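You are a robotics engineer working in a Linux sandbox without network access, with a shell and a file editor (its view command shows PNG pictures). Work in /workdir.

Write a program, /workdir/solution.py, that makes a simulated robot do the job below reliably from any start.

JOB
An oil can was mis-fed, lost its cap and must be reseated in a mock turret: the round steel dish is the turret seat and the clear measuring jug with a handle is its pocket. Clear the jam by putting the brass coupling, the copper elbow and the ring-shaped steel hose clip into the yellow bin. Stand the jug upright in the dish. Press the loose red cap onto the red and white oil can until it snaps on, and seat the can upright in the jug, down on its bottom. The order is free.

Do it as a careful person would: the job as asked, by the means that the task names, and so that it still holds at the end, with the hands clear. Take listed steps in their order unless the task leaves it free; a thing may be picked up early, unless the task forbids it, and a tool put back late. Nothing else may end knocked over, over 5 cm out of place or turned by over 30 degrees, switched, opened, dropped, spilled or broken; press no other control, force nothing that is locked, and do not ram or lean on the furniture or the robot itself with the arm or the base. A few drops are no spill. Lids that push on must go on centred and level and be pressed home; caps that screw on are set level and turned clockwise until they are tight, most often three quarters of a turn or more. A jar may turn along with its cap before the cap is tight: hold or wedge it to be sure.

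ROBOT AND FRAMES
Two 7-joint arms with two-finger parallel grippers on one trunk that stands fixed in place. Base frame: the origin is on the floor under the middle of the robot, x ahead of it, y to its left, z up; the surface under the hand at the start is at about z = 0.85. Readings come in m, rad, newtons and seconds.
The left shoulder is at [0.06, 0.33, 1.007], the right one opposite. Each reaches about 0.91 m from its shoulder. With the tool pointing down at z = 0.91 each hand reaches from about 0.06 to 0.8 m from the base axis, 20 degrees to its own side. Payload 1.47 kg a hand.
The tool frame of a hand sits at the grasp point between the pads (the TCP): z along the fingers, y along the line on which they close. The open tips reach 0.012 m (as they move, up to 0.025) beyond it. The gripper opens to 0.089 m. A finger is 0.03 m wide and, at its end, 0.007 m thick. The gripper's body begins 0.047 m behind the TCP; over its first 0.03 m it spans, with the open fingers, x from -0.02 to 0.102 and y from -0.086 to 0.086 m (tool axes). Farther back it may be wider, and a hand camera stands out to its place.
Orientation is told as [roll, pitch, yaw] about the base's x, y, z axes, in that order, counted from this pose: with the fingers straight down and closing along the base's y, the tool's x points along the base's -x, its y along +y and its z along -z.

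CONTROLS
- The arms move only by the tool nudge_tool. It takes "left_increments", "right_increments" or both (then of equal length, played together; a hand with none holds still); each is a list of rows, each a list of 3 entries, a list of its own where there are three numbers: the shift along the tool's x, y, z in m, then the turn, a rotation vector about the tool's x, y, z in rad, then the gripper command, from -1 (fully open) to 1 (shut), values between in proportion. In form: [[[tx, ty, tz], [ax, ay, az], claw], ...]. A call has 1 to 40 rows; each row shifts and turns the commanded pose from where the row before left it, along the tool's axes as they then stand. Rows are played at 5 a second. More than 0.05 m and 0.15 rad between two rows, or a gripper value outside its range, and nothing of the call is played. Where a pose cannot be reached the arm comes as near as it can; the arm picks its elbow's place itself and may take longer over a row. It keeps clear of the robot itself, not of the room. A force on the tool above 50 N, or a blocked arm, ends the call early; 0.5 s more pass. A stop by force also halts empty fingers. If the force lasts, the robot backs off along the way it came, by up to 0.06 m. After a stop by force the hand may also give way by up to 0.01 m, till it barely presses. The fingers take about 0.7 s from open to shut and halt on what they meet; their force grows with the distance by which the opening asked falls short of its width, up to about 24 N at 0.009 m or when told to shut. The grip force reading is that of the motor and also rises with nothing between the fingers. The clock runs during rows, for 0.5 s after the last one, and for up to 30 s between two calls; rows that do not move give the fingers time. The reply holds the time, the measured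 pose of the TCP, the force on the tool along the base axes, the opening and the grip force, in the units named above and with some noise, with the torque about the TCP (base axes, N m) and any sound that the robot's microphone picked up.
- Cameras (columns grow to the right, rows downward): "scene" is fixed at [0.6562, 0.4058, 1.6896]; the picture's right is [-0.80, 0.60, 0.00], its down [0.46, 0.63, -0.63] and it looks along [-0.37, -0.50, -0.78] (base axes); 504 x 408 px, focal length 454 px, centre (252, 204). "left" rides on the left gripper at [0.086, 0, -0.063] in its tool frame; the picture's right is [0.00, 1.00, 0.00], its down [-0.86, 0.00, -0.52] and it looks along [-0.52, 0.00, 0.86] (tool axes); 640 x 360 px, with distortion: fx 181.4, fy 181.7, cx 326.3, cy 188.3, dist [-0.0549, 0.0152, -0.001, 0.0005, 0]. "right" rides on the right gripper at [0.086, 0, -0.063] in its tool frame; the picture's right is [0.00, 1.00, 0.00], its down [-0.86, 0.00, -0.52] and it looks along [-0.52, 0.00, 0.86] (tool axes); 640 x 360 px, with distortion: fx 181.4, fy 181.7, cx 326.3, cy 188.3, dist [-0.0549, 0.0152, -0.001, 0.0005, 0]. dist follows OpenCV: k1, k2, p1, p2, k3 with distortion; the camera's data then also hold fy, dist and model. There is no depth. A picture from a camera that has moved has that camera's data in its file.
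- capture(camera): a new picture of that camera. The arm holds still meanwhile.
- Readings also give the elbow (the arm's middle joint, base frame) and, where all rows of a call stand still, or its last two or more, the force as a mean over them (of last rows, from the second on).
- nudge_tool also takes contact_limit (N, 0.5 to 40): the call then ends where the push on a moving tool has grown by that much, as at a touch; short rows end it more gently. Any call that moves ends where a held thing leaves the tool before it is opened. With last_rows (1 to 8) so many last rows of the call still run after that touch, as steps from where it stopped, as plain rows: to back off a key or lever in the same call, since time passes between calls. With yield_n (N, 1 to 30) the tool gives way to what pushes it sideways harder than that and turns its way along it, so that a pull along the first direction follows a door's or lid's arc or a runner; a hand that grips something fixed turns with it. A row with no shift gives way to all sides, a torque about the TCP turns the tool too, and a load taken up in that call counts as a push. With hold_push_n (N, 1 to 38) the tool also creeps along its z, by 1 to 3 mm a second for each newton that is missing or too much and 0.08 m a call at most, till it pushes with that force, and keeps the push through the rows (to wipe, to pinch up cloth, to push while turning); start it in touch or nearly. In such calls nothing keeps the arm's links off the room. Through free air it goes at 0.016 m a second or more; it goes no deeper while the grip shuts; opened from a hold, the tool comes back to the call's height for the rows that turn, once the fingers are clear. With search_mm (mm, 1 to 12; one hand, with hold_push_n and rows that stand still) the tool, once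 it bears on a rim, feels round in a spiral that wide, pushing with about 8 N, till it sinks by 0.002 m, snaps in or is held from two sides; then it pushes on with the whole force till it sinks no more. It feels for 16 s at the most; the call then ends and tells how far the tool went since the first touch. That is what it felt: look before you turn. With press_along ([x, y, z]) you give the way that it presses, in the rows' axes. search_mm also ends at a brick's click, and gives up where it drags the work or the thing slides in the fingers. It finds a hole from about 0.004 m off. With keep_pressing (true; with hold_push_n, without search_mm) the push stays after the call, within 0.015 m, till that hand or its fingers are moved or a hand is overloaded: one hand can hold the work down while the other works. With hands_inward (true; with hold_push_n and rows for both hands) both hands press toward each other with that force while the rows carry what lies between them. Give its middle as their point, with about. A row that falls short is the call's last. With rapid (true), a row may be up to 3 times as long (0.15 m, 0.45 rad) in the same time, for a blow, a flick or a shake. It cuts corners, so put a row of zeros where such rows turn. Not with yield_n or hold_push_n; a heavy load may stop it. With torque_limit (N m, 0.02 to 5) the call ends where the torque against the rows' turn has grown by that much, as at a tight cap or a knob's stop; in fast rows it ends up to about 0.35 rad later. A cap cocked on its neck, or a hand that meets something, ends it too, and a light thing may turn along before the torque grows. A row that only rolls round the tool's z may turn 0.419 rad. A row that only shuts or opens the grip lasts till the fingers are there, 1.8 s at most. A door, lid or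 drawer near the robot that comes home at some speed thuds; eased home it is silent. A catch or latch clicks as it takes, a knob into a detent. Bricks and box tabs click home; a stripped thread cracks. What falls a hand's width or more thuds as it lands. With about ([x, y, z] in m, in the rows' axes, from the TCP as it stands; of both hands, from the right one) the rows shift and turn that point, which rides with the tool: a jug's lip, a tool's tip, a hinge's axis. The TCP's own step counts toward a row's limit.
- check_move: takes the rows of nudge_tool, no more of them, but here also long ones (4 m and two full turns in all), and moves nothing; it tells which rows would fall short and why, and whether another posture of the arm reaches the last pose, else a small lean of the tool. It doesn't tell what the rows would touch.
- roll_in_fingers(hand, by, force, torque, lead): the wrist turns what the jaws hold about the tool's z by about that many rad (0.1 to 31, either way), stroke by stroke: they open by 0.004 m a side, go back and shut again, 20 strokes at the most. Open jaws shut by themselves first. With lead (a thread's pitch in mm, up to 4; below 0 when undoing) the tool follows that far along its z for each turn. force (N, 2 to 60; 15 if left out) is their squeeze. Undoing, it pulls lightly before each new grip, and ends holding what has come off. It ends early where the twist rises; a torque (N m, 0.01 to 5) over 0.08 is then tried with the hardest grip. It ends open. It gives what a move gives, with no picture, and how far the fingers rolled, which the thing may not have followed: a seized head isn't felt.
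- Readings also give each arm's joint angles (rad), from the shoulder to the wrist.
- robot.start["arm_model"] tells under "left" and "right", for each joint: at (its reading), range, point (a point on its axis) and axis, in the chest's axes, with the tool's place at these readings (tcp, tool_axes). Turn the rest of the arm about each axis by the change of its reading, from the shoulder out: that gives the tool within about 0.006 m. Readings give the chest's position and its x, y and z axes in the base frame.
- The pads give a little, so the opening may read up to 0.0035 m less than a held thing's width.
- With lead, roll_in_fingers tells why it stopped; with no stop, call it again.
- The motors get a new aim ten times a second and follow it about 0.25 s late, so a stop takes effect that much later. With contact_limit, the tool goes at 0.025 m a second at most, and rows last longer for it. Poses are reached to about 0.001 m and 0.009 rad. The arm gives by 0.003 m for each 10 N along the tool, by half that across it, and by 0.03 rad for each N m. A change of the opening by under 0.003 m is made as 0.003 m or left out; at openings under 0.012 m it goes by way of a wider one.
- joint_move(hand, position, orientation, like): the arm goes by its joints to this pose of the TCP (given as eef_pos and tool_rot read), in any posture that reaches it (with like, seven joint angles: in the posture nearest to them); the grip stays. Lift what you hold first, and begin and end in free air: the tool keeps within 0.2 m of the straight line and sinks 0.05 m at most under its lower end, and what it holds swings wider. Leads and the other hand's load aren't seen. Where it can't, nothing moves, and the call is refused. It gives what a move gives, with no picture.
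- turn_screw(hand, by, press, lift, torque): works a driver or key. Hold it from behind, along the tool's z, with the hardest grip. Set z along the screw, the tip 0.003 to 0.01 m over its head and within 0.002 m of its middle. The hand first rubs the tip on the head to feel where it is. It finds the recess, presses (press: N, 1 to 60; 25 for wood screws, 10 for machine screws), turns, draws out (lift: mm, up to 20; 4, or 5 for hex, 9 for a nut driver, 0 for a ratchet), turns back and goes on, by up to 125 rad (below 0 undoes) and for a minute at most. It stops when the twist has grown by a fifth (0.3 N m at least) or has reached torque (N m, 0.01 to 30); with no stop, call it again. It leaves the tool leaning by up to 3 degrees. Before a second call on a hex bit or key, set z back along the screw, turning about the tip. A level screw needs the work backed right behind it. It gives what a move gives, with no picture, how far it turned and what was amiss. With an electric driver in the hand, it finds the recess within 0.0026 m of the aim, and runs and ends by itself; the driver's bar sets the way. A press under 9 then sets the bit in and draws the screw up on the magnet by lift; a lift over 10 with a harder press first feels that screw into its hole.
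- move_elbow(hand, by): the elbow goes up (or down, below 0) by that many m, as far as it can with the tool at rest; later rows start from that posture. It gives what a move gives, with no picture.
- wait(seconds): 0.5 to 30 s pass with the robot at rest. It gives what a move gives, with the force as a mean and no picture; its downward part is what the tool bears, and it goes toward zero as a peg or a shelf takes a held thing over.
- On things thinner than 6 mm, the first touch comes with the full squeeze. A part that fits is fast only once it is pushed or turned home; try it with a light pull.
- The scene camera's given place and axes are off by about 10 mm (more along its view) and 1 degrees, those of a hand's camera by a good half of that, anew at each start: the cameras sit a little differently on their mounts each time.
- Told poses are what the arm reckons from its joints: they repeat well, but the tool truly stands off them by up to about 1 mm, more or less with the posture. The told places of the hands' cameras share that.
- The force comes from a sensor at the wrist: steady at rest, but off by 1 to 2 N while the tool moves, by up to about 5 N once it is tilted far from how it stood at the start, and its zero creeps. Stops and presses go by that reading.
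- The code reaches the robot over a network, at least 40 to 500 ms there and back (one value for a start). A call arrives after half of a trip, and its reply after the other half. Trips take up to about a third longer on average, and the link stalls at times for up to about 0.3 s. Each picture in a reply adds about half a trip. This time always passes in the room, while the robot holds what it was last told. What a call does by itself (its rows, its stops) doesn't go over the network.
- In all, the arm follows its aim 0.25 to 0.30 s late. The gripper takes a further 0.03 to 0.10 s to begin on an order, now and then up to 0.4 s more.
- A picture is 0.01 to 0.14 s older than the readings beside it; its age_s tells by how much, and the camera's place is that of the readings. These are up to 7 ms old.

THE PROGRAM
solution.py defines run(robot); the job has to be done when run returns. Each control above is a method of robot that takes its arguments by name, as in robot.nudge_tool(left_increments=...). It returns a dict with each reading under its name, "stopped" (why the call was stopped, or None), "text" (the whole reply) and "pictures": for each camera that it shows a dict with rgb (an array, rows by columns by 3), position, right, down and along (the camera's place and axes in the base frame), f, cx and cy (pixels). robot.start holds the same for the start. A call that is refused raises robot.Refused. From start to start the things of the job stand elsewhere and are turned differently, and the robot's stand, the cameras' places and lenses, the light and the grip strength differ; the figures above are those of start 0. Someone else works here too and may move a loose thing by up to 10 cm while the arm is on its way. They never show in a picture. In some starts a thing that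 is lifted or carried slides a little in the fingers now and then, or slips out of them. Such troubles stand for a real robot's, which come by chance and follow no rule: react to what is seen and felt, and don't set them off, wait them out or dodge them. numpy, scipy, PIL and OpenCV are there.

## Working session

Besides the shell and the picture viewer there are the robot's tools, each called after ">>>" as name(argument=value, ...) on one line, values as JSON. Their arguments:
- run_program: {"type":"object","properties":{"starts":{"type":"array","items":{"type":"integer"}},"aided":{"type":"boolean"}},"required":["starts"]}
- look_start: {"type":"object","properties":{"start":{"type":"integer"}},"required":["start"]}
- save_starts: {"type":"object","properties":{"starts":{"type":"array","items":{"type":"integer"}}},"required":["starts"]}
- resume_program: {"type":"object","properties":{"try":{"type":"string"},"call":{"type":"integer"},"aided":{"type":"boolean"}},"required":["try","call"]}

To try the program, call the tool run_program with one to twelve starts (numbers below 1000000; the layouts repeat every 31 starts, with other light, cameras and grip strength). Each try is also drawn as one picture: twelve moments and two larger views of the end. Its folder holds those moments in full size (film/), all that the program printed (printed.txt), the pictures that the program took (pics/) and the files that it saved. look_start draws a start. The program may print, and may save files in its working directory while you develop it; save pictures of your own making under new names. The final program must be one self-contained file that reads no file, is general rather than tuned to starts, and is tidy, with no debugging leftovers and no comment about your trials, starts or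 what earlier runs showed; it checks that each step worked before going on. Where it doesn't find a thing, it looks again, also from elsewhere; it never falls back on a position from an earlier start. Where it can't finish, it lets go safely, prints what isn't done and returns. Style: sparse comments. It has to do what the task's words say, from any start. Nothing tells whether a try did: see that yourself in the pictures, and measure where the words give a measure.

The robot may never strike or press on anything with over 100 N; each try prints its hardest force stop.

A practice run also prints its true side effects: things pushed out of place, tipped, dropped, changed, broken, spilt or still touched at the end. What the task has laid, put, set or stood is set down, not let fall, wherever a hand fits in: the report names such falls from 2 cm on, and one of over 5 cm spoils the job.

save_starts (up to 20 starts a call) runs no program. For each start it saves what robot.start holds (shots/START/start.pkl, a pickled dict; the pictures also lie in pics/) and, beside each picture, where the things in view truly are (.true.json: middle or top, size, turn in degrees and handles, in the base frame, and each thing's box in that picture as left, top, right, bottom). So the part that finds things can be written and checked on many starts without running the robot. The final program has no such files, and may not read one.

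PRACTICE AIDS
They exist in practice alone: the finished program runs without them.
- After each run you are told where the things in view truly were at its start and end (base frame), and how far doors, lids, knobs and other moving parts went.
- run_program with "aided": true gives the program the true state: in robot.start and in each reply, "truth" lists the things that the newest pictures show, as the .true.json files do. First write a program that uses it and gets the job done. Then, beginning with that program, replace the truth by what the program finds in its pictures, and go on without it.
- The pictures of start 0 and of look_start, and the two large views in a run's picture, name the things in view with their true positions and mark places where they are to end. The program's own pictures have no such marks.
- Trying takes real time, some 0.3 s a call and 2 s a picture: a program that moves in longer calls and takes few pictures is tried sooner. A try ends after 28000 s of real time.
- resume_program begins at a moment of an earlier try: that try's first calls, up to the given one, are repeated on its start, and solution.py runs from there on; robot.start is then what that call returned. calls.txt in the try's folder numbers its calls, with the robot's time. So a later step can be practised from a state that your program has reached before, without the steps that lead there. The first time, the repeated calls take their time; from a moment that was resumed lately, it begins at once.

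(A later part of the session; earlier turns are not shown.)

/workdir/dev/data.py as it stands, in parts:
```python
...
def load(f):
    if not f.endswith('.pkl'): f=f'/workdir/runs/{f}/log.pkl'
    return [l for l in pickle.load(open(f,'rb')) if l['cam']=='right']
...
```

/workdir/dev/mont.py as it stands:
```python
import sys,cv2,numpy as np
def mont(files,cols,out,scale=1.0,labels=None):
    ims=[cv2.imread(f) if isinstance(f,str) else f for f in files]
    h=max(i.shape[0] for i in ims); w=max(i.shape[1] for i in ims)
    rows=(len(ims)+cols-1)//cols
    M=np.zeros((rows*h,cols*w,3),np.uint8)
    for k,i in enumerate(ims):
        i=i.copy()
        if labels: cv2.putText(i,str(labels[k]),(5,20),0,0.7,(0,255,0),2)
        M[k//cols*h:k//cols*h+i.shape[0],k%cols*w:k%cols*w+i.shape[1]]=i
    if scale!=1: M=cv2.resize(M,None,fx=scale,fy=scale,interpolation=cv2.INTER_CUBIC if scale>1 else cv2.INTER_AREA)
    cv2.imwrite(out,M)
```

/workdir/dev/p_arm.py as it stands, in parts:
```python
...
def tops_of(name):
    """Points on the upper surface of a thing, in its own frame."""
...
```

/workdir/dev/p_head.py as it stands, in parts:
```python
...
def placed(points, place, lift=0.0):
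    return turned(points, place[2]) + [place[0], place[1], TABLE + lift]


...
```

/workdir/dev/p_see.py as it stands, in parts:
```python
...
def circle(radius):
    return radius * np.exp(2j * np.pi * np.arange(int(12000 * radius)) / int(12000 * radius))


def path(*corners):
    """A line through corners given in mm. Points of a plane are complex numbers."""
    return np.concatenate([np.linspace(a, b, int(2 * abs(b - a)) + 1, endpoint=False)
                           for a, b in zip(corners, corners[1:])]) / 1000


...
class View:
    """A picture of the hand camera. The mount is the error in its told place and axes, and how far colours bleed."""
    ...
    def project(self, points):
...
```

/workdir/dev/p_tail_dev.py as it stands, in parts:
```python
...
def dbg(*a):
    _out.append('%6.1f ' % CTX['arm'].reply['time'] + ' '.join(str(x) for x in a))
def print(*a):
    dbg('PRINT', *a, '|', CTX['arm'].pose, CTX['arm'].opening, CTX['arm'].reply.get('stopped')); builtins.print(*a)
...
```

```bash
cd /workdir; for s in 76 58; do echo == $s; grep -v "n7 pic.* \(xx\)" runs/013_start$s/dbg.txt | grep -v "find \(dish\|bin\|cap\|can\|jug\|bottle\|beaker\|elbow\|coupling\) n7" | cut -c1-170 | awk '/STEP clear elbow/{exit} {print}'; done
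```

```text
== 76
   0.0 STEP get_bearings
  28.3   fit_mount [7] 189
  28.3 mount [ 0.0034  0.0012  0.0044  0.0066  0.0024 -0.004  -0.7249]
  28.3   find clip n7 pic 6 0.64 [ 0.7587 -0.3947  2.7925] err 1.5 -0.9 3 0.51 0.36 0.30 0.27
  43.1   find cap n1 pic 7 0.88 [ 0.5095 -0.1015  0.    ] err -0.5 -1.5 0 0.50 0.46 0.14 0.14
  43.1   fit_cap (2,) {} [ 0.5102 -0.0995  0.85  ] [0.6897 1.9543 0.    ] 23 true [ 0.51 -0.1   0.  ]
  50.2   find cap n1 pic 8 0.94 [ 0.5137 -0.1045  0.    ] err 3.7 -4.5 0 0.51 0.51 0.25 0.24
  50.2   fit_cap (2,) {} [ 0.5122 -0.1011  0.85  ] [-1.4709  3.4308  0.    ] 16 true [ 0.51 -0.1   0.  ]
  50.2   fit_mount [9] 252
  50.2 mount [ 0.0025  0.0032  0.0019  0.0126  0.0056 -0.0052 -0.7585]
  50.2   find clip n7 pic 8 0.64 [ 0.7605 -0.3952  2.618 ] err 3.3 -1.3 -6 0.50 0.38 0.29 0.27
  50.2 STEP clear clip
  50.2   choose [ 0.7558 -0.3939  0.8775 -0.2618  0.2094  0.    ]
  67.0   find clip n1 pic 9 1.32 [ 0.7589 -0.3948  2.7925] err 1.7 -1.0 3 0.33 0.21
  67.0   choose [ 0.7541 -0.3944  0.8775 -0.0873  0.2094  0.    ]
  73.2   find clip n1 pic 10 1.03 [ 0.7561 -0.3944  2.7925] err -1.1 -0.5 3 0.32 0.29
  73.2   touch [ 0.7544 -0.3945  0.9063] [0.1, -0.5, 1.5]
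  75.6   find clip n1 pic 11 0.97 [ 0.7564 -0.3944  2.9671] err -0.8 -0.6 14 0.31 0.30
  75.6 PRINT clear clip: the fingers met something on the way down | [ 0.7544 -0.3945  0.9063 -0.0836  0.206   0.    ] 0.0556 stopped in row 4 (right hand): the force on 
  77.9   choose [ 0.7541 -0.3944  0.8775 -0.0873  0.2094  0.    ]
  80.2   find clip n1 pic 12 1.36 [ 0.7583 -0.3946  2.9671] err 1.1 -0.8 14 0.39 0.27
  80.2   choose [ 0.7539 -0.3926  0.8775 -0.4363  0.2094  0.    ]
  86.7   find clip n1 pic 13 1.07 [ 0.7562 -0.3938  3.1416] err -1.0 0.1 24 0.44 0.27
  90.0   find clip n1 pic 14 0.85 [ 0.7566 -0.3939  3.1416] err -0.6 -0.1 24 0.37 0.32
  92.6 take clip 0.0421
  92.6   choose [ 0.6212 -0.4312  0.8857  1.309   0.2269  0.    ]
  92.6   STOP stopped in row 6 (right hand): the held thing left the tool; the commanded pose is now the measured one
  94.9 PRINT clear clip: it slipped out of the fingers | [ 0.7519 -0.3932  1.0216 -0.4173  0.211   0.0059] 0.0 stopped in row 6 (right hand): the held thing left the tool
  94.9   choose [ 0.7475 -0.3911  0.8775 -0.4363  0.2094  0.    ]
  97.0   find clip n1 pic 15 0.86 [ 0.7209 -0.4609  1.0472] err -5.8 -10.7 -175 0.36 0.20
  97.0   choose [ 0.7188 -0.4552  0.8765 -0.5236  0.2094  0.    ]
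 100.1   find clip n1 pic 16 0.91 [ 0.7232 -0.4588  1.0472] err -3.4 -8.6 -175 0.33 0.30
 100.1   choose [ 0.7212 -0.453   0.8765 -0.5236  0.2094  0.    ]
 106.6   find clip n1 pic 17 1.00 [ 0.7196 -0.4575  0.8727] err -7.1 -7.3 175 0.41 0.38
 106.6   touch [ 0.7218 -0.4535  0.9024] [-0.2, -0.2, 1.5]
 109.1   find clip n1 pic 18 0.85 [ 0.718  -0.4573  0.8727] err -8.7 -7.1 175 0.39 0.31
 109.1 PRINT clear clip: the fingers met something on the way down | [ 0.7218 -0.4535  0.9024 -0.5206  0.209  -0.0049] 0.0624 stopped in row 5 (right hand): the force on 
 124.0   find clip n7 pic 25 1.09 [ 0.7233 -0.4589  2.7925] err -3.3 -8.7 -75 0.66 0.64 0.64 0.49
 124.0   choose [ 0.3935 -0.271   0.8749 -0.5236  0.      0.    ]
 139.4   find clip n1 pic 26 0.69 [ 0.3298 -0.2265  3.3161] err -396.9 223.8 -44 0.54 0.49 0.25 0.20
 139.4   choose [ 0.3298 -0.2265  0.8749 -0.0873  0.      0.    ]
 142.6   find clip n1 pic 27 0.65 [ 0.283  -0.181   3.6652] err -443.7 269.2 -24 0.42 0.37
 142.6   choose [ 0.283  -0.181   0.8749  0.2618  0.      0.    ]
 145.3   find clip n1 pic 28 0.60 [ 0.2544 -0.1482  0.    ] err -472.2 302.0 125 0.54 0.53
 145.3   choose [ 0.283  -0.181   0.8749  0.2618  0.      0.    ]
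 148.9   find clip n1 pic 29 0.71 [ 0.2329 -0.1196  4.3633] err -493.8 330.6 15 0.43 0.36
 148.9   choose [ 0.2329 -0.1196  0.8749  1.2217  0.      0.    ]
 151.9   find clip n1 pic 30 0.50 [ 0.2224 -0.235   3.1416] err -504.3 215.3 -55 0.49 0.38
 151.9 PRINT clear clip: the clip is not where it was seen | [ 0.2147 -0.1683  0.982   1.2186 -0.004   0.    ] 0.0559 None
 177.8   find clip n7 pic 37 0.45 [ 0.6769 -0.0374  0.1745] err -49.8 412.8 135 0.35 0.29 0.27 0.27
 177.8   choose [ 0.6611 -0.0448  0.8783  0.4363  0.8378  0.    ]
 198.4   find clip n1 pic 38 0.71 [ 0.6766 -0.0409  1.9199] err -50.0 409.4 -124 0.54 0.44
 198.4   choose [ 0.6597 -0.0428  0.8776  0.3491  0.8378  0.    ]
 205.3   find clip n1 pic 39 0.61 [ 0.674  -0.0431  3.4907] err -52.7 407.1 -34 0.43 0.33
 208.7   find clip n1 pic 40 0.60 [ 0.6738 -0.0425  3.6652] err -52.8 407.8 -24 0.28 0.27
 213.3 PRINT clear clip: the grip missed | [ 0.6596 -0.0436  0.8773  0.3453  0.834   0.0034] 0.0621 None
 215.6   choose [ 0.6597 -0.0428  0.8776  0.3491  0.8378  0.    ]
 218.1   find clip n1 pic 41 0.73 [ 0.6771 -0.0408  0.    ] err -49.6 409.4 125 0.65 0.38
 218.1   choose [ 0.6603 -0.0453  0.8783  0.2618  0.8378  0.    ]
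 221.2   touch [ 0.6611 -0.0452  0.9839] [-0.9, -0.8, 2.4]
 222.6   find clip n1 pic 42 0.73 [ 0.6738 -0.0423  2.7925] err -52.8 407.9 -75 0.58 0.57
 222.6 PRINT clear clip: the fingers met something on the way down | [ 0.6611 -0.0452  0.9839  0.2618  0.833   0.0047] 0.0559 stopped in row 3 (right hand): the force on 
 253.3   find clip n7 pic 49 0.53 [ 0.6745 -0.0383  1.2217] err -52.2 412.0 -165 0.34 0.31 0.30 0.26
 253.3   choose [ 0.6645 -0.0525  0.8783  0.9599  0.8378  0.    ]
 274.0   find clip n1 pic 50 0.70 [ 0.6788 -0.041   0.    ] err -47.9 409.2 125 0.57 0.47
 274.0   choose [ 0.6828 -0.0576  0.8776  1.5708  0.8378  0.    ]
 277.6   touch [ 0.6835 -0.0594  0.9842] [-0.4, -0.6, 0.2]
 278.9   find clip n1 pic 51 0.66 [0.7652 0.0935 5.0615] err 38.5 543.8 55 0.64 0.56
 278.9 PRINT clear clip: the clip has moved | [ 0.6835 -0.0594  0.9842  1.5674  0.837  -0.0047] 0.0621 stopped in row 2 (right hand): the force on the tool changed by as 
 281.1   choose [0.7509 0.0841 0.8776 0.3491 0.8378 0.    ]
 284.7   find clip n1 pic 52 0.62 [0.7082 0.0077 3.1416] err -18.4 457.9 -55 0.53 0.52
 284.7   choose [0.7509 0.0841 0.8776 0.3491 0.8378 0.    ]
 288.6   find clip n1 pic 53 1.32 [0.695  0.0077 5.236 ] err -31.6 458.0 65 0.57 0.52
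 288.6   choose [ 0.6891 -0.0003  0.878   0.5236  0.4189  0.    ]
 293.2   find clip n1 pic 54 0.98 [ 0.7374 -0.0229  3.6652] err 10.8 427.3 -24 0.50 0.44
 293.2   choose [ 0.7307 -0.0296  0.879   0.7854  0.4189  0.    ]
 296.3   find clip n1 pic 55 1.08 [0.6779 0.0199 4.7124] err -48.8 470.2 35 0.61 0.46
 296.3   choose [ 0.6647  0.0159  0.8784 -0.      0.6283  0.    ]
 300.2   find clip n1 pic 56 0.57 [ 0.7404 -0.0249  4.5379] err 13.7 425.3 25 0.50 0.49
 300.2 PRINT clear clip: the clip is not where it was seen | [ 0.6082  0.02    0.9866  0.0024  0.621  -0.0016] 0.0621 None
 329.1   find clip n7 pic 63 0.51 [ 0.6804 -0.0379  1.3963] err -46.3 412.3 -154 0.33 0.32 0.29 0.24
 329.1   choose [ 0.673  -0.0536  0.8783  1.1345  0.8378  0.    ]
 350.4   find clip n1 pic 64 0.71 [ 0.679 -0.041  0.   ] err -47.6 409.3 125 0.59 0.44
 350.4   choose [ 0.683  -0.0576  0.8776  1.5708  0.8378  0.    ]
 353.4   touch [ 0.6833 -0.058   0.9849] [-0.1, -0.5, 0.1]
 354.8   find clip n1 pic 65 0.70 [ 0.6768 -0.0429  4.3633] err -49.8 407.3 15 0.64 0.54
 354.8 PRINT clear clip: the fingers met something on the way down | [ 0.6833 -0.058   0.9849  1.5676  0.845  -0.008 ] 0.0621 stopped in row 3 (right hand): the force on 
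 354.8 STEP stand_clear
== 58
   0.0 STEP get_bearings
  24.4   fit_mount [7] 165
  24.4 mount [ 0.0047  0.0025 -0.0007  0.013   0.0012 -0.0059 -0.818 ]
  24.4   find clip n7 pic 6 0.77 [ 0.5488 -0.4067  2.9671] err 0.2 1.0 -1 0.40 0.29 0.29 0.29
  39.0   find cap n1 pic 7 0.94 [ 0.3591 -0.0987  0.    ] err -0.9 1.3 0 0.57 0.53 0.14 0.13
  39.0   fit_cap (2,) {} [ 0.3579 -0.0983  0.85  ] [-1.1967  0.4176  0.    ] 32 true [ 0.36 -0.1   0.  ]
  45.5   find cap n1 pic 8 0.93 [ 0.362  -0.1053  0.    ] err 2.0 -5.3 0 0.57 0.54 0.25 0.24
  45.5   fit_cap (2,) {} [ 0.3616 -0.1016  0.85  ] [-0.4245  3.7226  0.    ] 36 true [ 0.36 -0.1   0.  ]
  45.5   fit_mount [9] 194
  45.5 mount [ 0.0039  0.0005 -0.0025  0.0101  0.004  -0.0091 -0.6761]
  45.5   find clip n7 pic 8 0.75 [ 0.5494 -0.4075  2.9671] err 0.8 0.1 -1 0.40 0.31 0.29 0.28
  45.5 STEP clear clip
  45.5   choose [ 0.547  -0.3979  0.878  -1.7453  0.4189  0.    ]
  64.1   find clip n1 pic 9 1.15 [ 0.5477 -0.4069  3.1416] err -0.9 0.7 8 0.37 0.32
  64.1   choose [ 0.5437 -0.3938  0.8784 -1.5708  0.6283  0.    ]
  69.8   find clip n1 pic 10 0.92 [ 0.5482 -0.4045  2.9671] err -0.3 3.1 -1 0.35 0.25
  72.6   find clip n1 pic 11 0.93 [ 0.5477 -0.4058  3.1416] err -0.9 1.8 8 0.32 0.23
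  72.6   STOP stopped in row 3 (right hand): the held thing left the tool; the commanded pose is now the measured one
  74.2 PRINT clear clip: it slipped out of the fingers | [ 0.5439 -0.3936  0.8791 -1.5664  0.628   0.0016] 0.0 stopped in row 3 (right hand): the held thing left the tool
  75.9   choose [ 0.5437 -0.3938  0.8784 -1.5708  0.6283  0.    ]
  77.8   find clip n1 pic 12 0.47 [ 0.5609 -0.4067  4.1888] err -1.3 11.6 106 0.41 0.23
  77.8   choose [ 0.5437 -0.3938  0.8784 -1.5708  0.6283  0.    ]
  81.0   find clip n1 pic 13 0.50 [ 0.5625 -0.4095  3.8397] err 0.3 8.9 86 0.39 0.33
  81.0 PRINT clear clip: the clip is not where it was seen | [ 0.4858 -0.3575  1.0183 -0.6745  0.63   -0.004 ] 0.0623 None
 105.2   find clip n7 pic 20 0.36 [ 0.3322 -0.2616  5.9341] err -230.0 156.7 -154 0.36 0.34 0.30 0.29
 105.2 PRINT clear clip: the clip is nowhere to be seen | [ 0.4502 -0.3331  1.1504 -1.8376  0.174   0.    ] 0.0201 None
 140.1   find clip n7 pic 27 0.40 [ 0.2403 -0.1367  1.0472] err -321.9 281.6 -73 0.37 0.36 0.29 0.22
 140.1   choose [ 0.2403 -0.1367  0.8749  0.7854  0.      0.    ]
 155.7   find clip n1 pic 28 0.62 [ 0.2336 -0.2554  0.    ] err -328.6 162.9 -134 0.61 0.49 0.41 0.32
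 155.7   choose [ 0.2403 -0.1367  0.8749  0.7854  0.      0.    ]
 159.9   find clip n1 pic 29 0.49 [ 0.236  -0.2615  3.3161] err -326.2 156.8 55 0.49 0.48 0.46 0.40
 159.9 PRINT clear clip: the clip is not where it was seen | [ 0.2463 -0.1877  0.9824  1.6856  0.      0.003 ] 0.0561 None
 183.0   find clip n7 pic 36 0.36 [ 0.5214 -0.0399  2.0944] err -40.8 378.4 -13 0.33 0.32 0.29 0.26
 183.0 PRINT clear clip: the clip is nowhere to be seen | [ 0.5036 -0.3295  1.149  -1.5748  0.175  -0.001 ] 0.0201 None
 217.8   find clip n7 pic 43 0.39 [ 0.5295 -0.0384  2.4435] err -32.7 379.9 6 0.37 0.30 0.29 0.27
 217.8   choose [ 0.5157 -0.0485  0.8776  0.8727  0.8378  0.    ]
 238.4   find clip n1 pic 44 0.83 [ 0.5245 -0.0417  2.0944] err -37.7 376.6 -13 0.57 0.40
 238.4   choose [ 0.529  -0.0585  0.8783  1.8326  0.8378  0.    ]
 245.5   find clip n1 pic 45 0.74 [ 0.5256 -0.0414  2.2689] err -36.6 376.9 -3 0.57 0.34
 248.3   find clip n1 pic 46 0.68 [ 0.5263 -0.0414  3.6652] err -35.9 376.9 76 0.52 0.45
 251.9 PRINT clear clip: the grip missed | [ 0.5262 -0.0583  0.8777  1.8416  0.838   0.0027] 0.0564 None
 276.0   find clip n7 pic 53 0.37 [ 0.5273 -0.038   1.3963] err -34.9 380.3 -54 0.28 0.28 0.26 0.25
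 276.0 PRINT clear clip: the clip is nowhere to be seen | [ 0.514  -0.383   1.1498 -2.0902  0.18    0.002 ] 0.0205 None
 310.9   find clip n7 pic 60 0.35 [0.2385 0.0505 5.236 ] err -323.7 468.8 166 0.30 0.29 0.27 0.27
 310.9 PRINT clear clip: the clip is nowhere to be seen | [ 0.4693 -0.3212  1.1497 -1.5774  0.177   0.0069] 0.0205 None
 345.2   find clip n7 pic 67 0.38 [ 0.5215 -0.0384  1.7453] err -40.7 379.9 -33 0.35 0.34 0.28 0.27
 345.2   choose [ 0.52   -0.0558  0.8783  1.4835  0.8378  0.    ]
 367.8   find clip n1 pic 68 0.75 [ 0.5257 -0.0416  2.0944] err -36.5 376.7 -13 0.52 0.48
 367.8   choose [ 0.5302 -0.0584  0.8783  1.8326  0.8378  0.    ]
 373.9   find clip n1 pic 69 0.72 [ 0.5263 -0.0411  2.2689] err -35.9 377.2 -3 0.58 0.36
 376.7   find clip n1 pic 70 0.67 [ 0.5258 -0.0413  2.2689] err -36.4 377.0 -3 0.52 0.45
 380.3 PRINT clear clip: the grip missed | [ 0.53   -0.0574  0.8782  1.8346  0.836  -0.0027] 0.0564 None
 380.3 STEP stand_clear
```

```bash
cd /workdir; for s in 56 32 36; do echo == $s; cat runs/013_start$s/dbg.txt | grep -v "find \(dish\|bin\|can\|bottle\|beaker\|elbow\|coupling\) n7" | cut -c1-150 | awk '/STEP seat_can/{p=1} p{print}' | head -45; done; cat dev/t11.py
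```

```text
== 56
 278.8 STEP seat_can
 278.8   choose [ 0.4441 -0.3098  1.0231 -0.7836 -0.004  -0.002 ]
 283.0   find dish n1 pic 36 1.05 [ 0.4435 -0.3113  0.    ] err 0.5 -1.3 0 0.52 0.47
 283.0   find jug n1 pic 36 0.78 [ 0.4447 -0.3103  5.3058] err -0.1 -1.1 0 0.33 0.23 0.22 0.22
 283.0   choose [ 0.4451 -0.3103  1.0231 -0.7836 -0.004  -0.002 ]
 286.2   touch [ 0.444  -0.311   1.0229] [0.2, -0.3, -2.8]
 293.7 set_down True [-0.0011 -0.0007 -0.0002 -0.002   0.002   0.002 ]
 298.4   find dish n1 pic 37 0.79 [ 0.4234 -0.3049  0.    ] err -19.6 5.1 0 0.54 0.52
 298.4   find cap n1 pic 37 0.91 [ 0.4445 -0.3094  0.    ] err 0.5 1.6 0 0.55 0.28 0.14 0.14
 298.4   fit_cap (2,) {} [ 0.4439 -0.3108  0.998 ] [-0.553  -1.4838  0.    ] 35 true [ 0.444 -0.311  0.   ]
 298.4   fit_cap () {} [ 0.4439 -0.3109  0.9974] [-0.0149 -0.0839 -0.6285] 36 true [ 0.444 -0.311  0.   ]
 298.4 PRINT seat can: the can is not seated | [ 0.4044 -0.2694  1.1211 -0.7856 -0.002  -0.002 ] 0.0759 None
 298.4   choose [ 0.3878 -0.3183  1.001  -1.4312  0.      0.069 ]
 301.9   find dish n1 pic 39 0.92 [ 0.4422 -0.311   0.    ] err -0.8 -1.0 0 0.70 0.49
 301.9   find jug n1 pic 39 0.65 [ 0.4436 -0.3105  5.3756] err -1.2 -1.2 3 0.38 0.36 0.23 0.22
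 301.9   choose [ 0.4965 -0.288   1.001   1.9722  0.2094  0.069 ]
 305.2   find dish n1 pic 40 0.81 [ 0.4402 -0.2934  0.    ] err -2.8 16.6 0 0.55 0.52
 305.2   find cap n1 pic 40 0.91 [ 0.4456 -0.3123  0.    ] err 1.6 -1.3 0 0.56 0.39 0.27 0.21
 305.2   fit_cap (2,) {} [ 0.444  -0.3109  0.998 ] [-1.5745  1.3971  0.    ] 36 true [ 0.444 -0.311  0.   ]
 305.2   fit_cap () {} [ 0.4441 -0.3109  0.9975] [ 0.0462 -0.0297 -0.5437] 36 true [ 0.444 -0.311  0.   ]
 305.2   choose [ 0.444  -0.3109  1.0221 -1.309   0.      0.    ]
 307.4   find dish n1 pic 42 0.83 [ 0.432  -0.2944  0.    ] err -11.0 15.6 0 0.64 0.53
 307.4   find cap n1 pic 42 0.92 [ 0.4423 -0.3128  0.    ] err -1.7 -1.8 0 0.58 0.37 0.14 0.14
 307.4   fit_cap (2,) {} [ 0.4442 -0.3108  0.998 ] [1.9038 2.0365 0.    ] 36 true [ 0.444 -0.311  0.   ]
 307.4   choose [ 0.4442 -0.3108  1.0221 -1.309   0.      0.    ]
 311.4   find cap n1 pic 43 0.64 [ 0.4372 -0.2961  0.    ] err -6.8 14.9 0 0.51 0.27 0.23 0.22
 314.3   find cap n1 pic 44 0.40 [ 0.4595 -0.328   0.    ] err 15.5 -17.0 0 0.31 0.21 0.19 0.17
 316.2 take cap 0.0651
 316.2   choose [ 0.4438 -0.3102  1.0219 -1.3106  0.002  -0.002 ]
 319.0   find dish n1 pic 45 1.21 [ 0.4426 -0.3113  0.    ] err -0.4 -1.3 0 0.55 0.53
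 319.0   find jug n1 pic 45 0.87 [ 0.4441 -0.3103  5.3058] err -0.7 -1.0 0 0.41 0.27 0.20 0.20
 319.0   choose [ 0.4443 -0.31    1.0219 -1.3106  0.002  -0.002 ]
 322.2   touch [ 0.4445 -0.3105  1.0218] [-0.1, -0.4, -2.4]
 329.8 set_down True [ 0.0002 -0.0005 -0.0001  0.     -0.002  -0.    ]
 334.6   find dish n1 pic 46 0.83 [ 0.4321 -0.2949  0.    ] err -10.9 15.1 0 0.53 0.52
 334.6   find cap n1 pic 46 0.92 [ 0.4413 -0.3122  0.    ] err -2.7 -1.2 0 0.55 0.37 0.14 0.14
 334.6   fit_cap (2,) {} [ 0.4442 -0.311   0.998 ] [2.9137 1.2727 0.    ] 36 true [ 0.444 -0.311  0.   ]
 334.6   fit_cap () {} [ 0.4441 -0.3109  0.9976] [-0.0369  0.0264 -0.3836] 36 true [ 0.444 -0.311  0.   ]
 334.6 PRINT seat can: the can is not seated | [ 0.4294 -0.2548  1.1203 -1.3106  0.002  -0.002 ] 0.0752 None
 334.6   choose [ 0.3912 -0.3328  1.001  -1.1694  0.      0.069 ]
 337.8   find dish n1 pic 48 0.90 [ 0.4427 -0.3113  0.    ] err -0.3 -1.3 0 0.66 0.50
 337.8   find jug n1 pic 48 0.64 [ 0.4441 -0.3108  5.3756] err -0.7 -1.5 3 0.40 0.33 0.30 0.24
 337.8   choose [ 0.497  -0.2883  1.001   1.9722  0.2094  0.069 ]
 341.4   find dish n1 pic 49 0.87 [ 0.4366 -0.295   0.    ] err -6.4 15.0 0 0.53 0.49
 341.4   find cap n1 pic 49 0.92 [ 0.4417 -0.308   0.    ] err -2.3 3.0 0 0.57 0.37 0.28 0.27
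== 32
 270.0 STEP seat_can
 270.0   choose [ 0.3258 -0.1179  1.0271 -0.5271  0.628   0.0049]
 274.9   find dish n1 pic 36 0.68 [ 0.3264 -0.122   0.    ] err -0.6 -1.0 0 0.55 0.37
 274.9   find jug n1 pic 36 0.85 [ 0.3255 -0.1198  0.2094] err -2.5 0.2 0 0.32 0.26 0.24 0.21
 274.9   choose [ 0.3242 -0.1183  1.0271 -0.5271  0.628   0.0049]
 278.8   touch [ 0.3252 -0.1172  1.0273] [-0.5, 0.3, -2.3]
 286.4 set_down True [ 0.001   0.0011  0.0002  0.0018 -0.001   0.0024]
 291.2   find dish n1 pic 37 0.90 [ 0.3649 -0.1318  0.    ] err 37.9 -10.8 0 0.84 0.50
 291.2   find cap n1 pic 37 0.91 [ 0.3275 -0.1153  0.    ] err -0.5 2.7 0 0.61 0.31 0.30 0.29
 291.2   fit_cap (2,) {} [ 0.3269 -0.1169  0.998 ] [-0.5533 -1.5777  0.    ] 36 true [ 0.328  -0.118   0.8029]
 291.2   fit_cap () {} [ 0.3269 -0.1169  0.998 ] [-0.0551  0.0627 -0.0435] 36 true [ 0.328  -0.118   0.8029]
 291.2 PRINT seat can: the can is not seated | [ 0.2749 -0.0911  1.0828 -0.5245  0.628   0.0057] 0.0751 None
 291.2   choose [ 0.3285 -0.1772  1.001   0.0524  0.      0.069 ]
 295.6   find dish n1 pic 39 1.17 [ 0.3274 -0.122   0.    ] err 0.4 -1.0 0 1.06 0.70
 295.6   find jug n1 pic 39 0.67 [ 0.3283 -0.1209  0.2094] err 0.3 -0.9 0 0.36 0.25 0.25 0.24
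 295.6   choose [ 0.3544 -0.0697  1.001  -0.4712  0.     -0.069 ]
 299.0   find dish n1 pic 40 1.00 [ 0.3274 -0.122   0.    ] err 0.4 -1.0 0 0.70 0.57
 299.0   find cap n1 pic 40 0.85 [ 0.3232 -0.121   0.    ] err -4.8 -3.0 0 0.50 0.27 0.25 0.21
 299.0   fit_cap (2,) {} [ 0.3275 -0.1177  0.998 ] [4.2992 3.2667 0.    ] 36 true [ 0.328  -0.118   0.8029]
 299.0   fit_cap () {} [ 0.3275 -0.1177  0.9977] [-0.0673  0.0173 -0.2739] 36 true [ 0.328  -0.118   0.8029]
 299.0 STEP stand_clear
 301.1 PRINT Done. | [ 0.2694 -0.126   1.1704  0.0503 -0.004   0.068 ] 0.0404 None
== 36
 253.4 STEP seat_can
 253.4   choose [ 0.3738 -0.3301  1.0235 -0.7856  0.      0.007 ]
 257.9   find dish n1 pic 34 1.35 [ 0.3746 -0.3297  0.    ] err 1.6 -0.7 0 0.51 0.46
 257.9   find jug n1 pic 34 0.62 [ 0.3727 -0.3303  5.6549] err 1.0 -0.8 -168 0.35 0.30 0.29 0.20
 257.9   choose [ 0.3736 -0.3307  1.0235 -0.7856  0.      0.007 ]
 261.1   touch [ 0.3745 -0.3311  1.0233] [0.1, 0.3, -2.1]
 268.5 set_down True [ 0.0009 -0.0004 -0.0002 -0.002   0.002  -0.002 ]
 273.2   find dish n1 pic 35 0.70 [ 0.3497 -0.2931  0.    ] err -23.3 35.9 0 0.65 0.57
 273.2   find cap n1 pic 35 0.90 [ 0.3764 -0.3291  0.    ] err 2.4 1.9 0 0.55 0.52 0.41 0.40
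 273.2   fit_cap (2,) {} [ 0.3745 -0.3306  0.998 ] [-1.8909 -1.5185  0.    ] 36 true [ 0.374 -0.331  0.   ]
 273.2   fit_cap () {} [ 0.3745 -0.3306  0.9973] [ 0.0094 -0.0272 -0.6645] 36 true [ 0.374 -0.331  0.   ]
 273.2 PRINT seat can: the can is not seated | [ 0.3306 -0.2901  1.1205 -0.7876  0.002   0.007 ] 0.076 None
 273.2   choose [ 0.3215 -0.3564  1.001  -1.0996  0.      0.069 ]
 276.5   find dish n1 pic 37 1.10 [ 0.3744 -0.3292  0.    ] err 1.4 -0.2 0 1.04 0.60
 276.5   find jug n1 pic 37 0.57 [ 0.3722 -0.3289  5.6549] err 0.5 0.5 -168 0.41 0.40 0.23 0.21
 276.5   choose [ 0.321  -0.355   1.001  -1.0996  0.      0.069 ]
 280.1   find dish n1 pic 38 0.75 [ 0.3742 -0.3292  0.    ] err 1.2 -0.2 0 0.56 0.49
 280.1   find cap n1 pic 38 0.91 [ 0.3742 -0.3267  0.    ] err 0.2 4.3 0 0.56 0.26 0.24 0.21
 280.1   fit_cap (2,) {} [ 0.3743 -0.3308  0.998 ] [ 0.0987 -4.156   0.    ] 36 true [ 0.374 -0.331  0.   ]
 280.1   fit_cap () {} [ 0.3743 -0.3307  0.9972] [ 0.0441  0.1218 -0.7728] 36 true [ 0.374 -0.331  0.   ]
 280.1 STEP stand_clear
 282.1 PRINT Done. | [ 0.3424 -0.2813  1.1699 -1.098  -0.005   0.072 ] 0.04 None
import cv2,sys,glob,pickle,numpy as np
from mont import mont
ims=[];lab=[]
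for a in sys.argv[2:]:
    r,i=a.split(':')
    if i[0]=='f': f=sorted(glob.glob(f'/workdir/runs/{r}/film/*.png'))[int(i[1:])]; im=cv2.imread(f); im=cv2.resize(im,(int(im.shape[1]*360/im.shape[0]),360)) if im.shape[0]>420 else im
    else: im=np.ascontiguousarray(pickle.load(open(f'/workdir/runs/{r}/log.pkl','rb'))[int(i)]['pic']['rgb'][...,::-1])
    ims.append(im); lab.append(a[4:])
mont(ims,int(sys.argv[1]),'m1.png',labels=lab)
```

```bash
cd /workdir/dev; python t11.py 3 013_start76:11 013_start76:15 013_start76:18 013_start58:11 013_start58:12 013_start58:13 013_start58:44 013_start76:38 013_start76:26
```

```text
(no output)
```

View /workdir/dev/m1.png

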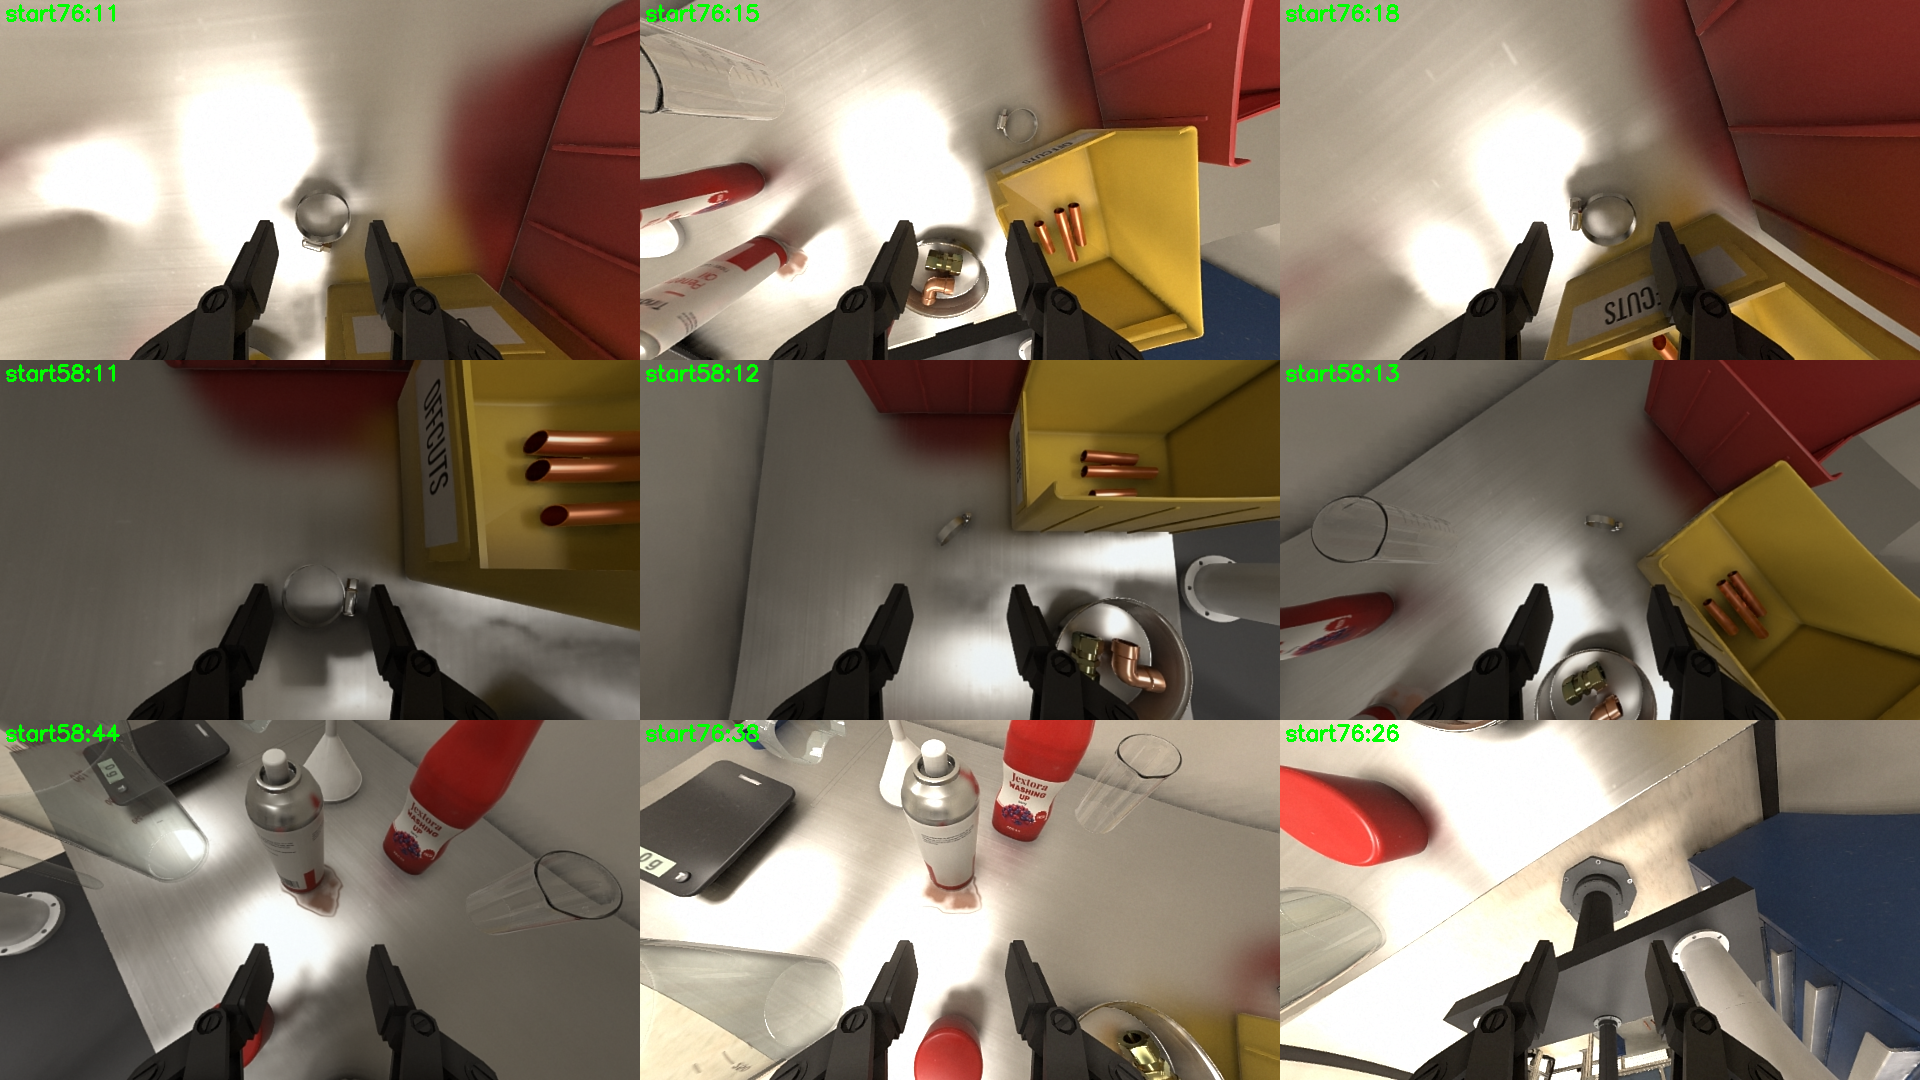

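```bash
cd /workdir; for s in 51; do echo == $s; cat runs/013_start$s/dbg.txt | grep -v "n7 pic" | cut -c1-170 | awk '/STEP clear clip/{p=1} /STEP stand_jug/{exit} p{print}'; done; grep -B3 -h "slipped" runs/01[23]_start*/dbg.txt | grep "take\|PRINT" | cut -c1-130; python - <<'EOF'
import glob,re,collections
d=collections.defaultdict(list)
for f in glob.glob('/workdir/runs/01[23]_start*/dbg.txt'):
    for l in open(f):
        m=re.search(r'find (\w+) n7 pic (\d+) ([\d.]+).*err (\S+) (\S+)',l)
        if m and abs(float(m[4]))<15 and abs(float(m[5]))<20: d[m[1]].append(float(m[3]))
for k,v in d.items(): print(k,len(v),sorted(v)[:6])
EOF
```

```text
== 51
  52.6 STEP clear clip
  52.6   choose [ 0.4501 -0.3623  0.8775  1.8326  0.2094  0.    ]
  68.4   find clip n1 pic 9 1.29 [ 0.4491 -0.3566  1.3963] err 0.2 0.9 4 0.53 0.45 0.38 0.35
  68.4   choose [ 0.4564 -0.3408  0.8783 -2.0071  0.8378  0.    ]
  87.0   find clip n1 pic 10 1.37 [ 0.4494 -0.3565  1.3963] err 0.5 1.0 4 0.36 0.32 0.31 0.27
  90.4   find clip n1 pic 11 1.38 [ 0.4492 -0.3566  1.3963] err 0.3 0.9 4 0.33 0.26 0.23 0.21
  93.0 take clip 0.0369
  93.0   choose [ 0.2959 -0.4503  0.8862 -2.7576  0.2269  0.    ]
  93.0   STOP stopped in row 2 (right hand): the held thing left the tool; the commanded pose is now the measured one
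  94.5 PRINT clear clip: it slipped out of the fingers | [ 0.454  -0.3406  0.9299 -2.0088  0.832  -0.0047] 0.0 stopped in row 2 (right hand): the held thing left the tool
  95.9   choose [ 0.4598 -0.3281  0.8792 -2.0071  0.6283  0.    ]
  98.1   find clip n1 pic 12 0.83 [ 0.4425 -0.3683  1.3963] err 0.2 -0.0 12 0.62 0.43 0.39 0.38
  98.1   choose [ 0.4499 -0.3526  0.8783 -2.0071  0.8378  0.    ]
 100.8   find clip n1 pic 13 0.71 [ 0.4422 -0.3687  1.3963] err -0.1 -0.5 12 0.48 0.41
 100.8   choose [ 0.4496 -0.353   0.8783 -2.0071  0.8378  0.    ]
 107.4   find clip n1 pic 14 1.23 [ 0.4427 -0.3671  1.3963] err 0.4 1.2 12 0.35 0.32
 110.7   find clip n1 pic 15 1.31 [ 0.4428 -0.3668  1.2217] err 0.5 1.4 2 0.33 0.25
 113.0 take clip 0.0372
 113.0   choose [ 0.3611 -0.4423  0.8861 -0.1396  0.2269  0.    ]
 113.0   STOP stopped in row 2 (right hand): the held thing left the tool; the commanded pose is now the measured one
 114.5 PRINT clear clip: it slipped out of the fingers | [ 0.4498 -0.3545  0.9298 -2.0091  0.834  -0.0013] 0.0 stopped in row 2 (right hand): the held thing left the tool
 116.0   choose [ 0.4571 -0.3388  0.8783 -2.0071  0.8378  0.    ]
 118.3   find clip n1 pic 16 0.70 [ 0.4382 -0.3765  1.3963] err -0.2 -0.3 10 0.54 0.50 0.39 0.36
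 118.3   choose [ 0.4389 -0.3726  0.8739 -0.1745  0.      0.    ]
 126.8   find clip n1 pic 17 1.16 [ 0.439  -0.3755  1.3963] err 0.7 0.8 10 0.44 0.28
 126.8   choose [ 0.4464 -0.3597  0.8783 -2.0071  0.8378  0.    ]
 138.8   find clip n1 pic 18 1.19 [ 0.4385 -0.375   1.3963] err 0.2 1.3 10 0.40 0.30
 142.0   find clip n1 pic 19 1.29 [ 0.4387 -0.3749  1.3963] err 0.4 1.3 10 0.33 0.23
 144.6 take clip 0.0353
 144.6   choose [ 0.3602 -0.4351  0.8863  0.384   0.2269  0.    ]
 155.3   find bin n1 pic 20 0.66 [ 0.3231 -0.3969  4.8346] err 1.1 0.1 0 0.52 0.46
 155.3   choose [ 0.3607 -0.434   0.8863  0.384   0.2269  0.    ]
 157.3   touch [ 0.3603 -0.4351  0.9034] [0.4, -0.2, 0.0]
 163.4 set_down True [-0.0004 -0.0011  0.0171 -0.003  -0.0019 -0.0029]
 168.1   find bin n1 pic 21 0.69 [ 0.323  -0.3968  4.8346] err 1.0 0.2 0 0.56 0.52
 168.1 STEP clear elbow
 168.1   choose [ 0.4046 -0.1798  0.8915  0.0698  0.      0.    ]
 172.7   find dish n1 pic 22 1.81 [ 0.3823 -0.1783  0.    ] err 0.3 -0.3 0 0.40 0.34
 172.7   find coupling n1 pic 22 0.61 [ 0.3553 -0.1775  1.6057] err 3.3 -0.5 -176 0.24 0.24 0.21 0.18
 172.7   find elbow n1 pic 22 0.68 [ 0.3976 -0.1902 -0.0349] err -0.7 0.1 0 0.29 0.24 0.23 0.22
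 172.7   choose [ 0.3988 -0.1551  0.8961 -1.6057  0.2094  0.    ]
 180.2   find elbow n1 pic 23 0.74 [ 0.3982 -0.1892 -0.0698] err -0.1 1.1 -2 0.42 0.38 0.33 0.25
 183.4   find elbow n1 pic 24 0.49 [ 0.4021 -0.1952  0.192 ] err 3.8 -4.9 11 0.40 0.39 0.35 0.28
 185.7 take elbow 0.0243
 185.7   choose [ 0.294  -0.4292  0.8869 -2.7576  0.2269  0.    ]
 190.5   find bin n1 pic 25 0.58 [ 0.3213 -0.3984  4.8346] err -0.7 -1.4 0 0.37 0.36
 190.5   choose [ 0.2924 -0.4308  0.8869 -2.7576  0.2269  0.    ]
 192.7   touch [ 0.2925 -0.4314  1.0035] [0.7, 0.2, 0.2]
 194.7 PRINT clear elbow: it met something on the way down | [ 0.2925 -0.4314  1.0035 -2.7545  0.224  -0.0039] 0.0243 stopped in row 6 (right hand): the force on the tool
 195.9   choose [ 0.2948 -0.4506  0.8869 -2.7576  0.2269  0.    ]
 197.8   find bin n1 pic 26 0.48 [ 0.3204 -0.3977  4.8346] err -1.6 -0.7 0 0.37 0.31
 197.8   choose [ 0.2939 -0.4499  0.8869 -2.7576  0.2269  0.    ]
 200.0   touch [ 0.294  -0.4498  1.0034] [0.7, -0.1, 0.8]
 202.0 PRINT clear elbow: it met something on the way down | [ 0.294  -0.4498  1.0034 -2.7551  0.225   0.0019] 0.0243 stopped in row 6 (right hand): the force on the tool
 207.7   touch [ 0.3991 -0.1554  0.8974] [0.3, -0.1, 1.5]
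 214.5   choose [ 0.404  -0.1784  0.8915 -0.0349  0.      0.    ]
 218.7   find dish n1 pic 27 1.76 [ 0.3823 -0.1781  0.    ] err 0.3 -0.1 0 0.41 0.34
 218.7   find coupling n1 pic 27 0.59 [ 0.3536 -0.1773  1.6057] err 2.6 0.7 -178 0.24 0.19 0.18 0.18
 218.7   find elbow n1 pic 27 0.69 [ 0.3965 -0.191  -0.0698] err -0.6 0.1 -2 0.29 0.23 0.23 0.23
 218.7   choose [ 0.3993 -0.1512  0.8975 -1.6406  0.4189  0.    ]
 229.1   find elbow n1 pic 28 0.74 [ 0.3969 -0.1894 -0.0698] err -0.2 1.7 -2 0.38 0.38 0.29 0.25
 232.4   find elbow n1 pic 29 0.58 [ 0.3986 -0.1922  0.0698] err 1.5 -1.1 6 0.38 0.38 0.37 0.27
 234.6 take elbow 0.0243
 234.6   choose [ 0.3084 -0.4597  0.8869 -3.0194  0.2269  0.    ]
 242.0   find bin n1 pic 30 0.56 [ 0.3203 -0.398   4.8346] err -0.7 -1.0 0 0.49 0.48
 242.0   choose [ 0.3083 -0.4599  0.8869 -3.0194  0.2269  0.    ]
 244.1   touch [ 0.3081 -0.4601  0.8937] [0.5, 0.0, 0.2]
 250.6 set_down True [-0.0002 -0.0002  0.0068  0.0041  0.0031  0.001 ]
 255.0   find bin n1 pic 31 0.64 [ 0.3204 -0.3974  4.8346] err -0.6 -0.4 0 0.50 0.47
 255.0 STEP clear coupling
 255.0   choose [ 0.3536 -0.1773  0.8932  1.6057  0.      0.    ]
 264.9   find dish n1 pic 32 1.34 [ 0.3825 -0.1776  0.    ] err 0.5 0.4 0 0.30 0.29
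 264.9   find coupling n1 pic 32 0.62 [ 0.3518 -0.178   1.6057] err 0.8 0.0 -178 0.30 0.26 0.22 0.20
 264.9   choose [ 0.3518 -0.178   0.8932  1.6057  0.      0.    ]
 270.4   find coupling n1 pic 33 0.49 [ 0.3981 -0.166   1.5359] err 0.1 -2.0 178 0.24 0.22 0.19 0.17
 270.4 PRINT clear coupling: the coupling has moved | [ 0.3525 -0.1779  0.9341  1.5966  0.003   0.    ] 0.041 None
 272.6   choose [ 0.3981 -0.166   0.8932  1.5359  0.      0.    ]
 274.6   find dish n1 pic 34 1.39 [ 0.382  -0.1777  0.    ] err 0.0 0.3 0 0.40 0.39
 274.6   find coupling n1 pic 34 0.71 [ 0.3983 -0.1635  1.5359] err 0.3 0.5 178 0.26 0.23 0.21 0.16
 274.6   choose [ 0.3983 -0.1635  0.8932  1.5359  0.      0.    ]
 280.1   find coupling n1 pic 35 0.60 [ 0.3976 -0.1658  1.5359] err -0.4 -1.8 178 0.30 0.26 0.20 0.20
 283.4   find coupling n1 pic 36 0.24 [ 0.3963 -0.1787  1.6057] err -1.7 -14.7 -178 0.21 0.20 0.19 0.18
 285.7 take coupling 0.0308
 285.7   choose [ 0.3563 -0.4233  0.8866  0.1222  0.2269  0.    ]
 292.1   find bin n1 pic 37 0.65 [ 0.322  -0.3976  4.8346] err 1.0 -0.6 0 0.45 0.40
 292.1   choose [ 0.358  -0.4234  0.8866  0.1222  0.2269  0.    ]
 294.3   touch [ 0.3576 -0.4242  0.8996] [0.2, 0.3, 0.5]
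 300.6 set_down True [-0.0004 -0.0008  0.013  -0.0051  0.0001  0.0019]
 305.1   find bin n1 pic 38 0.68 [ 0.3221 -0.3972  4.8346] err 1.1 -0.2 0 0.50 0.36
 143.3 take coupling 0.0307
 144.9 PRINT clear coupling: it slipped out of the fingers | [ 0.3461 -0.2369  0.9957 -0.0456  0.008   0.002 ] 0.0 stopped in row 
  73.8 PRINT clear clip: it slipped out of the fingers | [ 0.5751 -0.29    0.9997  1.7368  0.104   0.002 ] 0.0 stopped in row 10 (
 225.6 take cap 0.0653
 227.5 PRINT cap can: it slipped out of the fingers | [ 0.3618 -0.0521  1.004   1.3086 -0.004   0.003 ] 0.0 stopped in row 6 (righ
  85.0 PRINT clear clip: it slipped out of the fingers | [ 0.5846 -0.2748  0.8803  2.1886  0.628   0.    ] 0.0 stopped in row 3 (r
  93.0 take clip 0.0369
  94.5 PRINT clear clip: it slipped out of the fingers | [ 0.454  -0.3406  0.9299 -2.0088  0.832  -0.0047] 0.0 stopped in row 2 (r
 113.0 take clip 0.0372
 114.5 PRINT clear clip: it slipped out of the fingers | [ 0.4498 -0.3545  0.9298 -2.0091  0.834  -0.0013] 0.0 stopped in row 2 (r
  74.2 PRINT clear clip: it slipped out of the fingers | [ 0.5439 -0.3936  0.8791 -1.5664  0.628   0.0016] 0.0 stopped in row 3 (r
  92.6 take clip 0.0421
  94.9 PRINT clear clip: it slipped out of the fingers | [ 0.7519 -0.3932  1.0216 -0.4173  0.211   0.0059] 0.0 stopped in row 6 (r
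 426.4 take coupling 0.0313
 428.3 PRINT clear coupling: it slipped out of the fingers | [ 0.5877 -0.2915  1.0152  0.9076  0.004  -0.005 ] 0.0 stopped in row 
 452.1 take coupling 0.0313
 454.3 PRINT clear coupling: it slipped out of the fingers | [ 0.5604 -0.2455  0.9964 -1.5166  0.004   0.002 ] 0.0 stopped in row 
cap 80 [0.47, 0.52, 0.57, 0.6, 0.61, 0.62]
dish 59 [0.63, 0.71, 0.74, 0.82, 0.87, 0.88]
bin 59 [0.41, 0.44, 0.45, 0.45, 0.47, 0.47]
can 56 [0.58, 0.62, 0.67, 0.68, 0.7, 0.71]
jug 57 [0.38, 0.41, 0.45, 0.67, 0.69, 0.72]
bottle 55 [0.36, 0.38, 0.39, 0.41, 0.44, 0.44]
beaker 51 [0.64, 0.65, 0.67, 0.67, 0.68, 0.68]
elbow 55 [0.41, 0.43, 0.44, 0.45, 0.46, 0.47]
coupling 55 [0.4, 0.4, 0.4, 0.4, 0.41, 0.41]
clip 41 [0.34, 0.37, 0.37, 0.4, 0.44, 0.44]
```

```bash
cd /workdir/dev; cat data.py | head -50; cat > g1.py <<'EOF'
import sys,pickle,numpy as np,cv2
sys.path.insert(0,'/workdir')
src=''.join(open(f).read() for f in ('p_head.py','p_arm.py','p_see.py','p_scene.py','p_job.py'))
exec(src)
L=pickle.load(open('/workdir/runs/013_start76/log.pkl','rb'))
ims=[]
for i in (15,12):
    e=L[i]; v=View(e['pic'],e['mount'],[])
    im=cv2.resize(np.ascontiguousarray(e['pic']['rgb'][...,::-1]),None,fx=3,fy=3,interpolation=cv2.INTER_CUBIC)
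    P=placed(tops_of('bin'),[0.57,-0.463,0])
    for p in v.project(P): cv2.circle(im,tuple(((p+.5)*3).astype(int)),1,(255,0,0),-1)
    P=placed([[x,y,.125] for x in (0.06,0.07,0.08,0.09,0.1) for y in (-.074,.074)],[0.57,-0.463,0])
    for p in v.project(P): cv2.circle(im,tuple(((p+.5)*3).astype(int)),3,(0,0,255),-1)
    ims.append(im[200:1080,900:1920])
cv2.imwrite('m1.png',np.hstack(ims))
print([ (t['name'],t.get('colour'),t['centre'],t['yaw'],t['size']) for t in L[15]['truth'] if 'bin' in t['name']])
EOF
python g1.py
```

```text
import pickle,glob,sys,time,os
sys.path.insert(0,'/workdir/dev')
from mont import mont
for _f in ('p_head','p_arm','p_see','p_scene','p_job'): exec(open(f'/workdir/dev/{_f}.py').read())
_a=open('/workdir/dev/p_tail_dev.py').read(); exec(_a[:_a.index('LOG, _out')])
np.set_printoptions(precision=4,suppress=True,linewidth=200)
FILES=sorted(glob.glob('/workdir/runs/00[678]_start*/log.pkl'))
FILES=[f for f in FILES if f.split('/')[-2] not in ('006_start1','007_start20')]
def load(f):
    if not f.endswith('.pkl'): f=f'/workdir/runs/{f}/log.pkl'
    return [l for l in pickle.load(open(f,'rb')) if l['cam']=='right']
def nm(f): return f.split('/')[-2]
def truth_of(L):
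    p={}
    for l in L: p.update(true_places(l['truth']))
    return p
CAL=pickle.load(open('/workdir/dev/cals.pkl','rb'))
def pose_of(l):
    a=Arm.__new__(Arm); a.reply=l['r']; return a.pose
def view_of(l,mount=None,load=None):
    return View(l['pic'],np.r_[l['mount'] if mount is None else mount,-1.1][:7],hand_outline(pose_of(l),l['r']['right_width'],l.get('load',[]) if load is None else load))
[('parts bin', None, [0.57, -0.463, 0.912], 90.0, [0.15, 0.235, 0.125]), ('parts bin', None, [0.76, -0.633, 0.912], -90.0, [0.15, 0.235, 0.125])]
```

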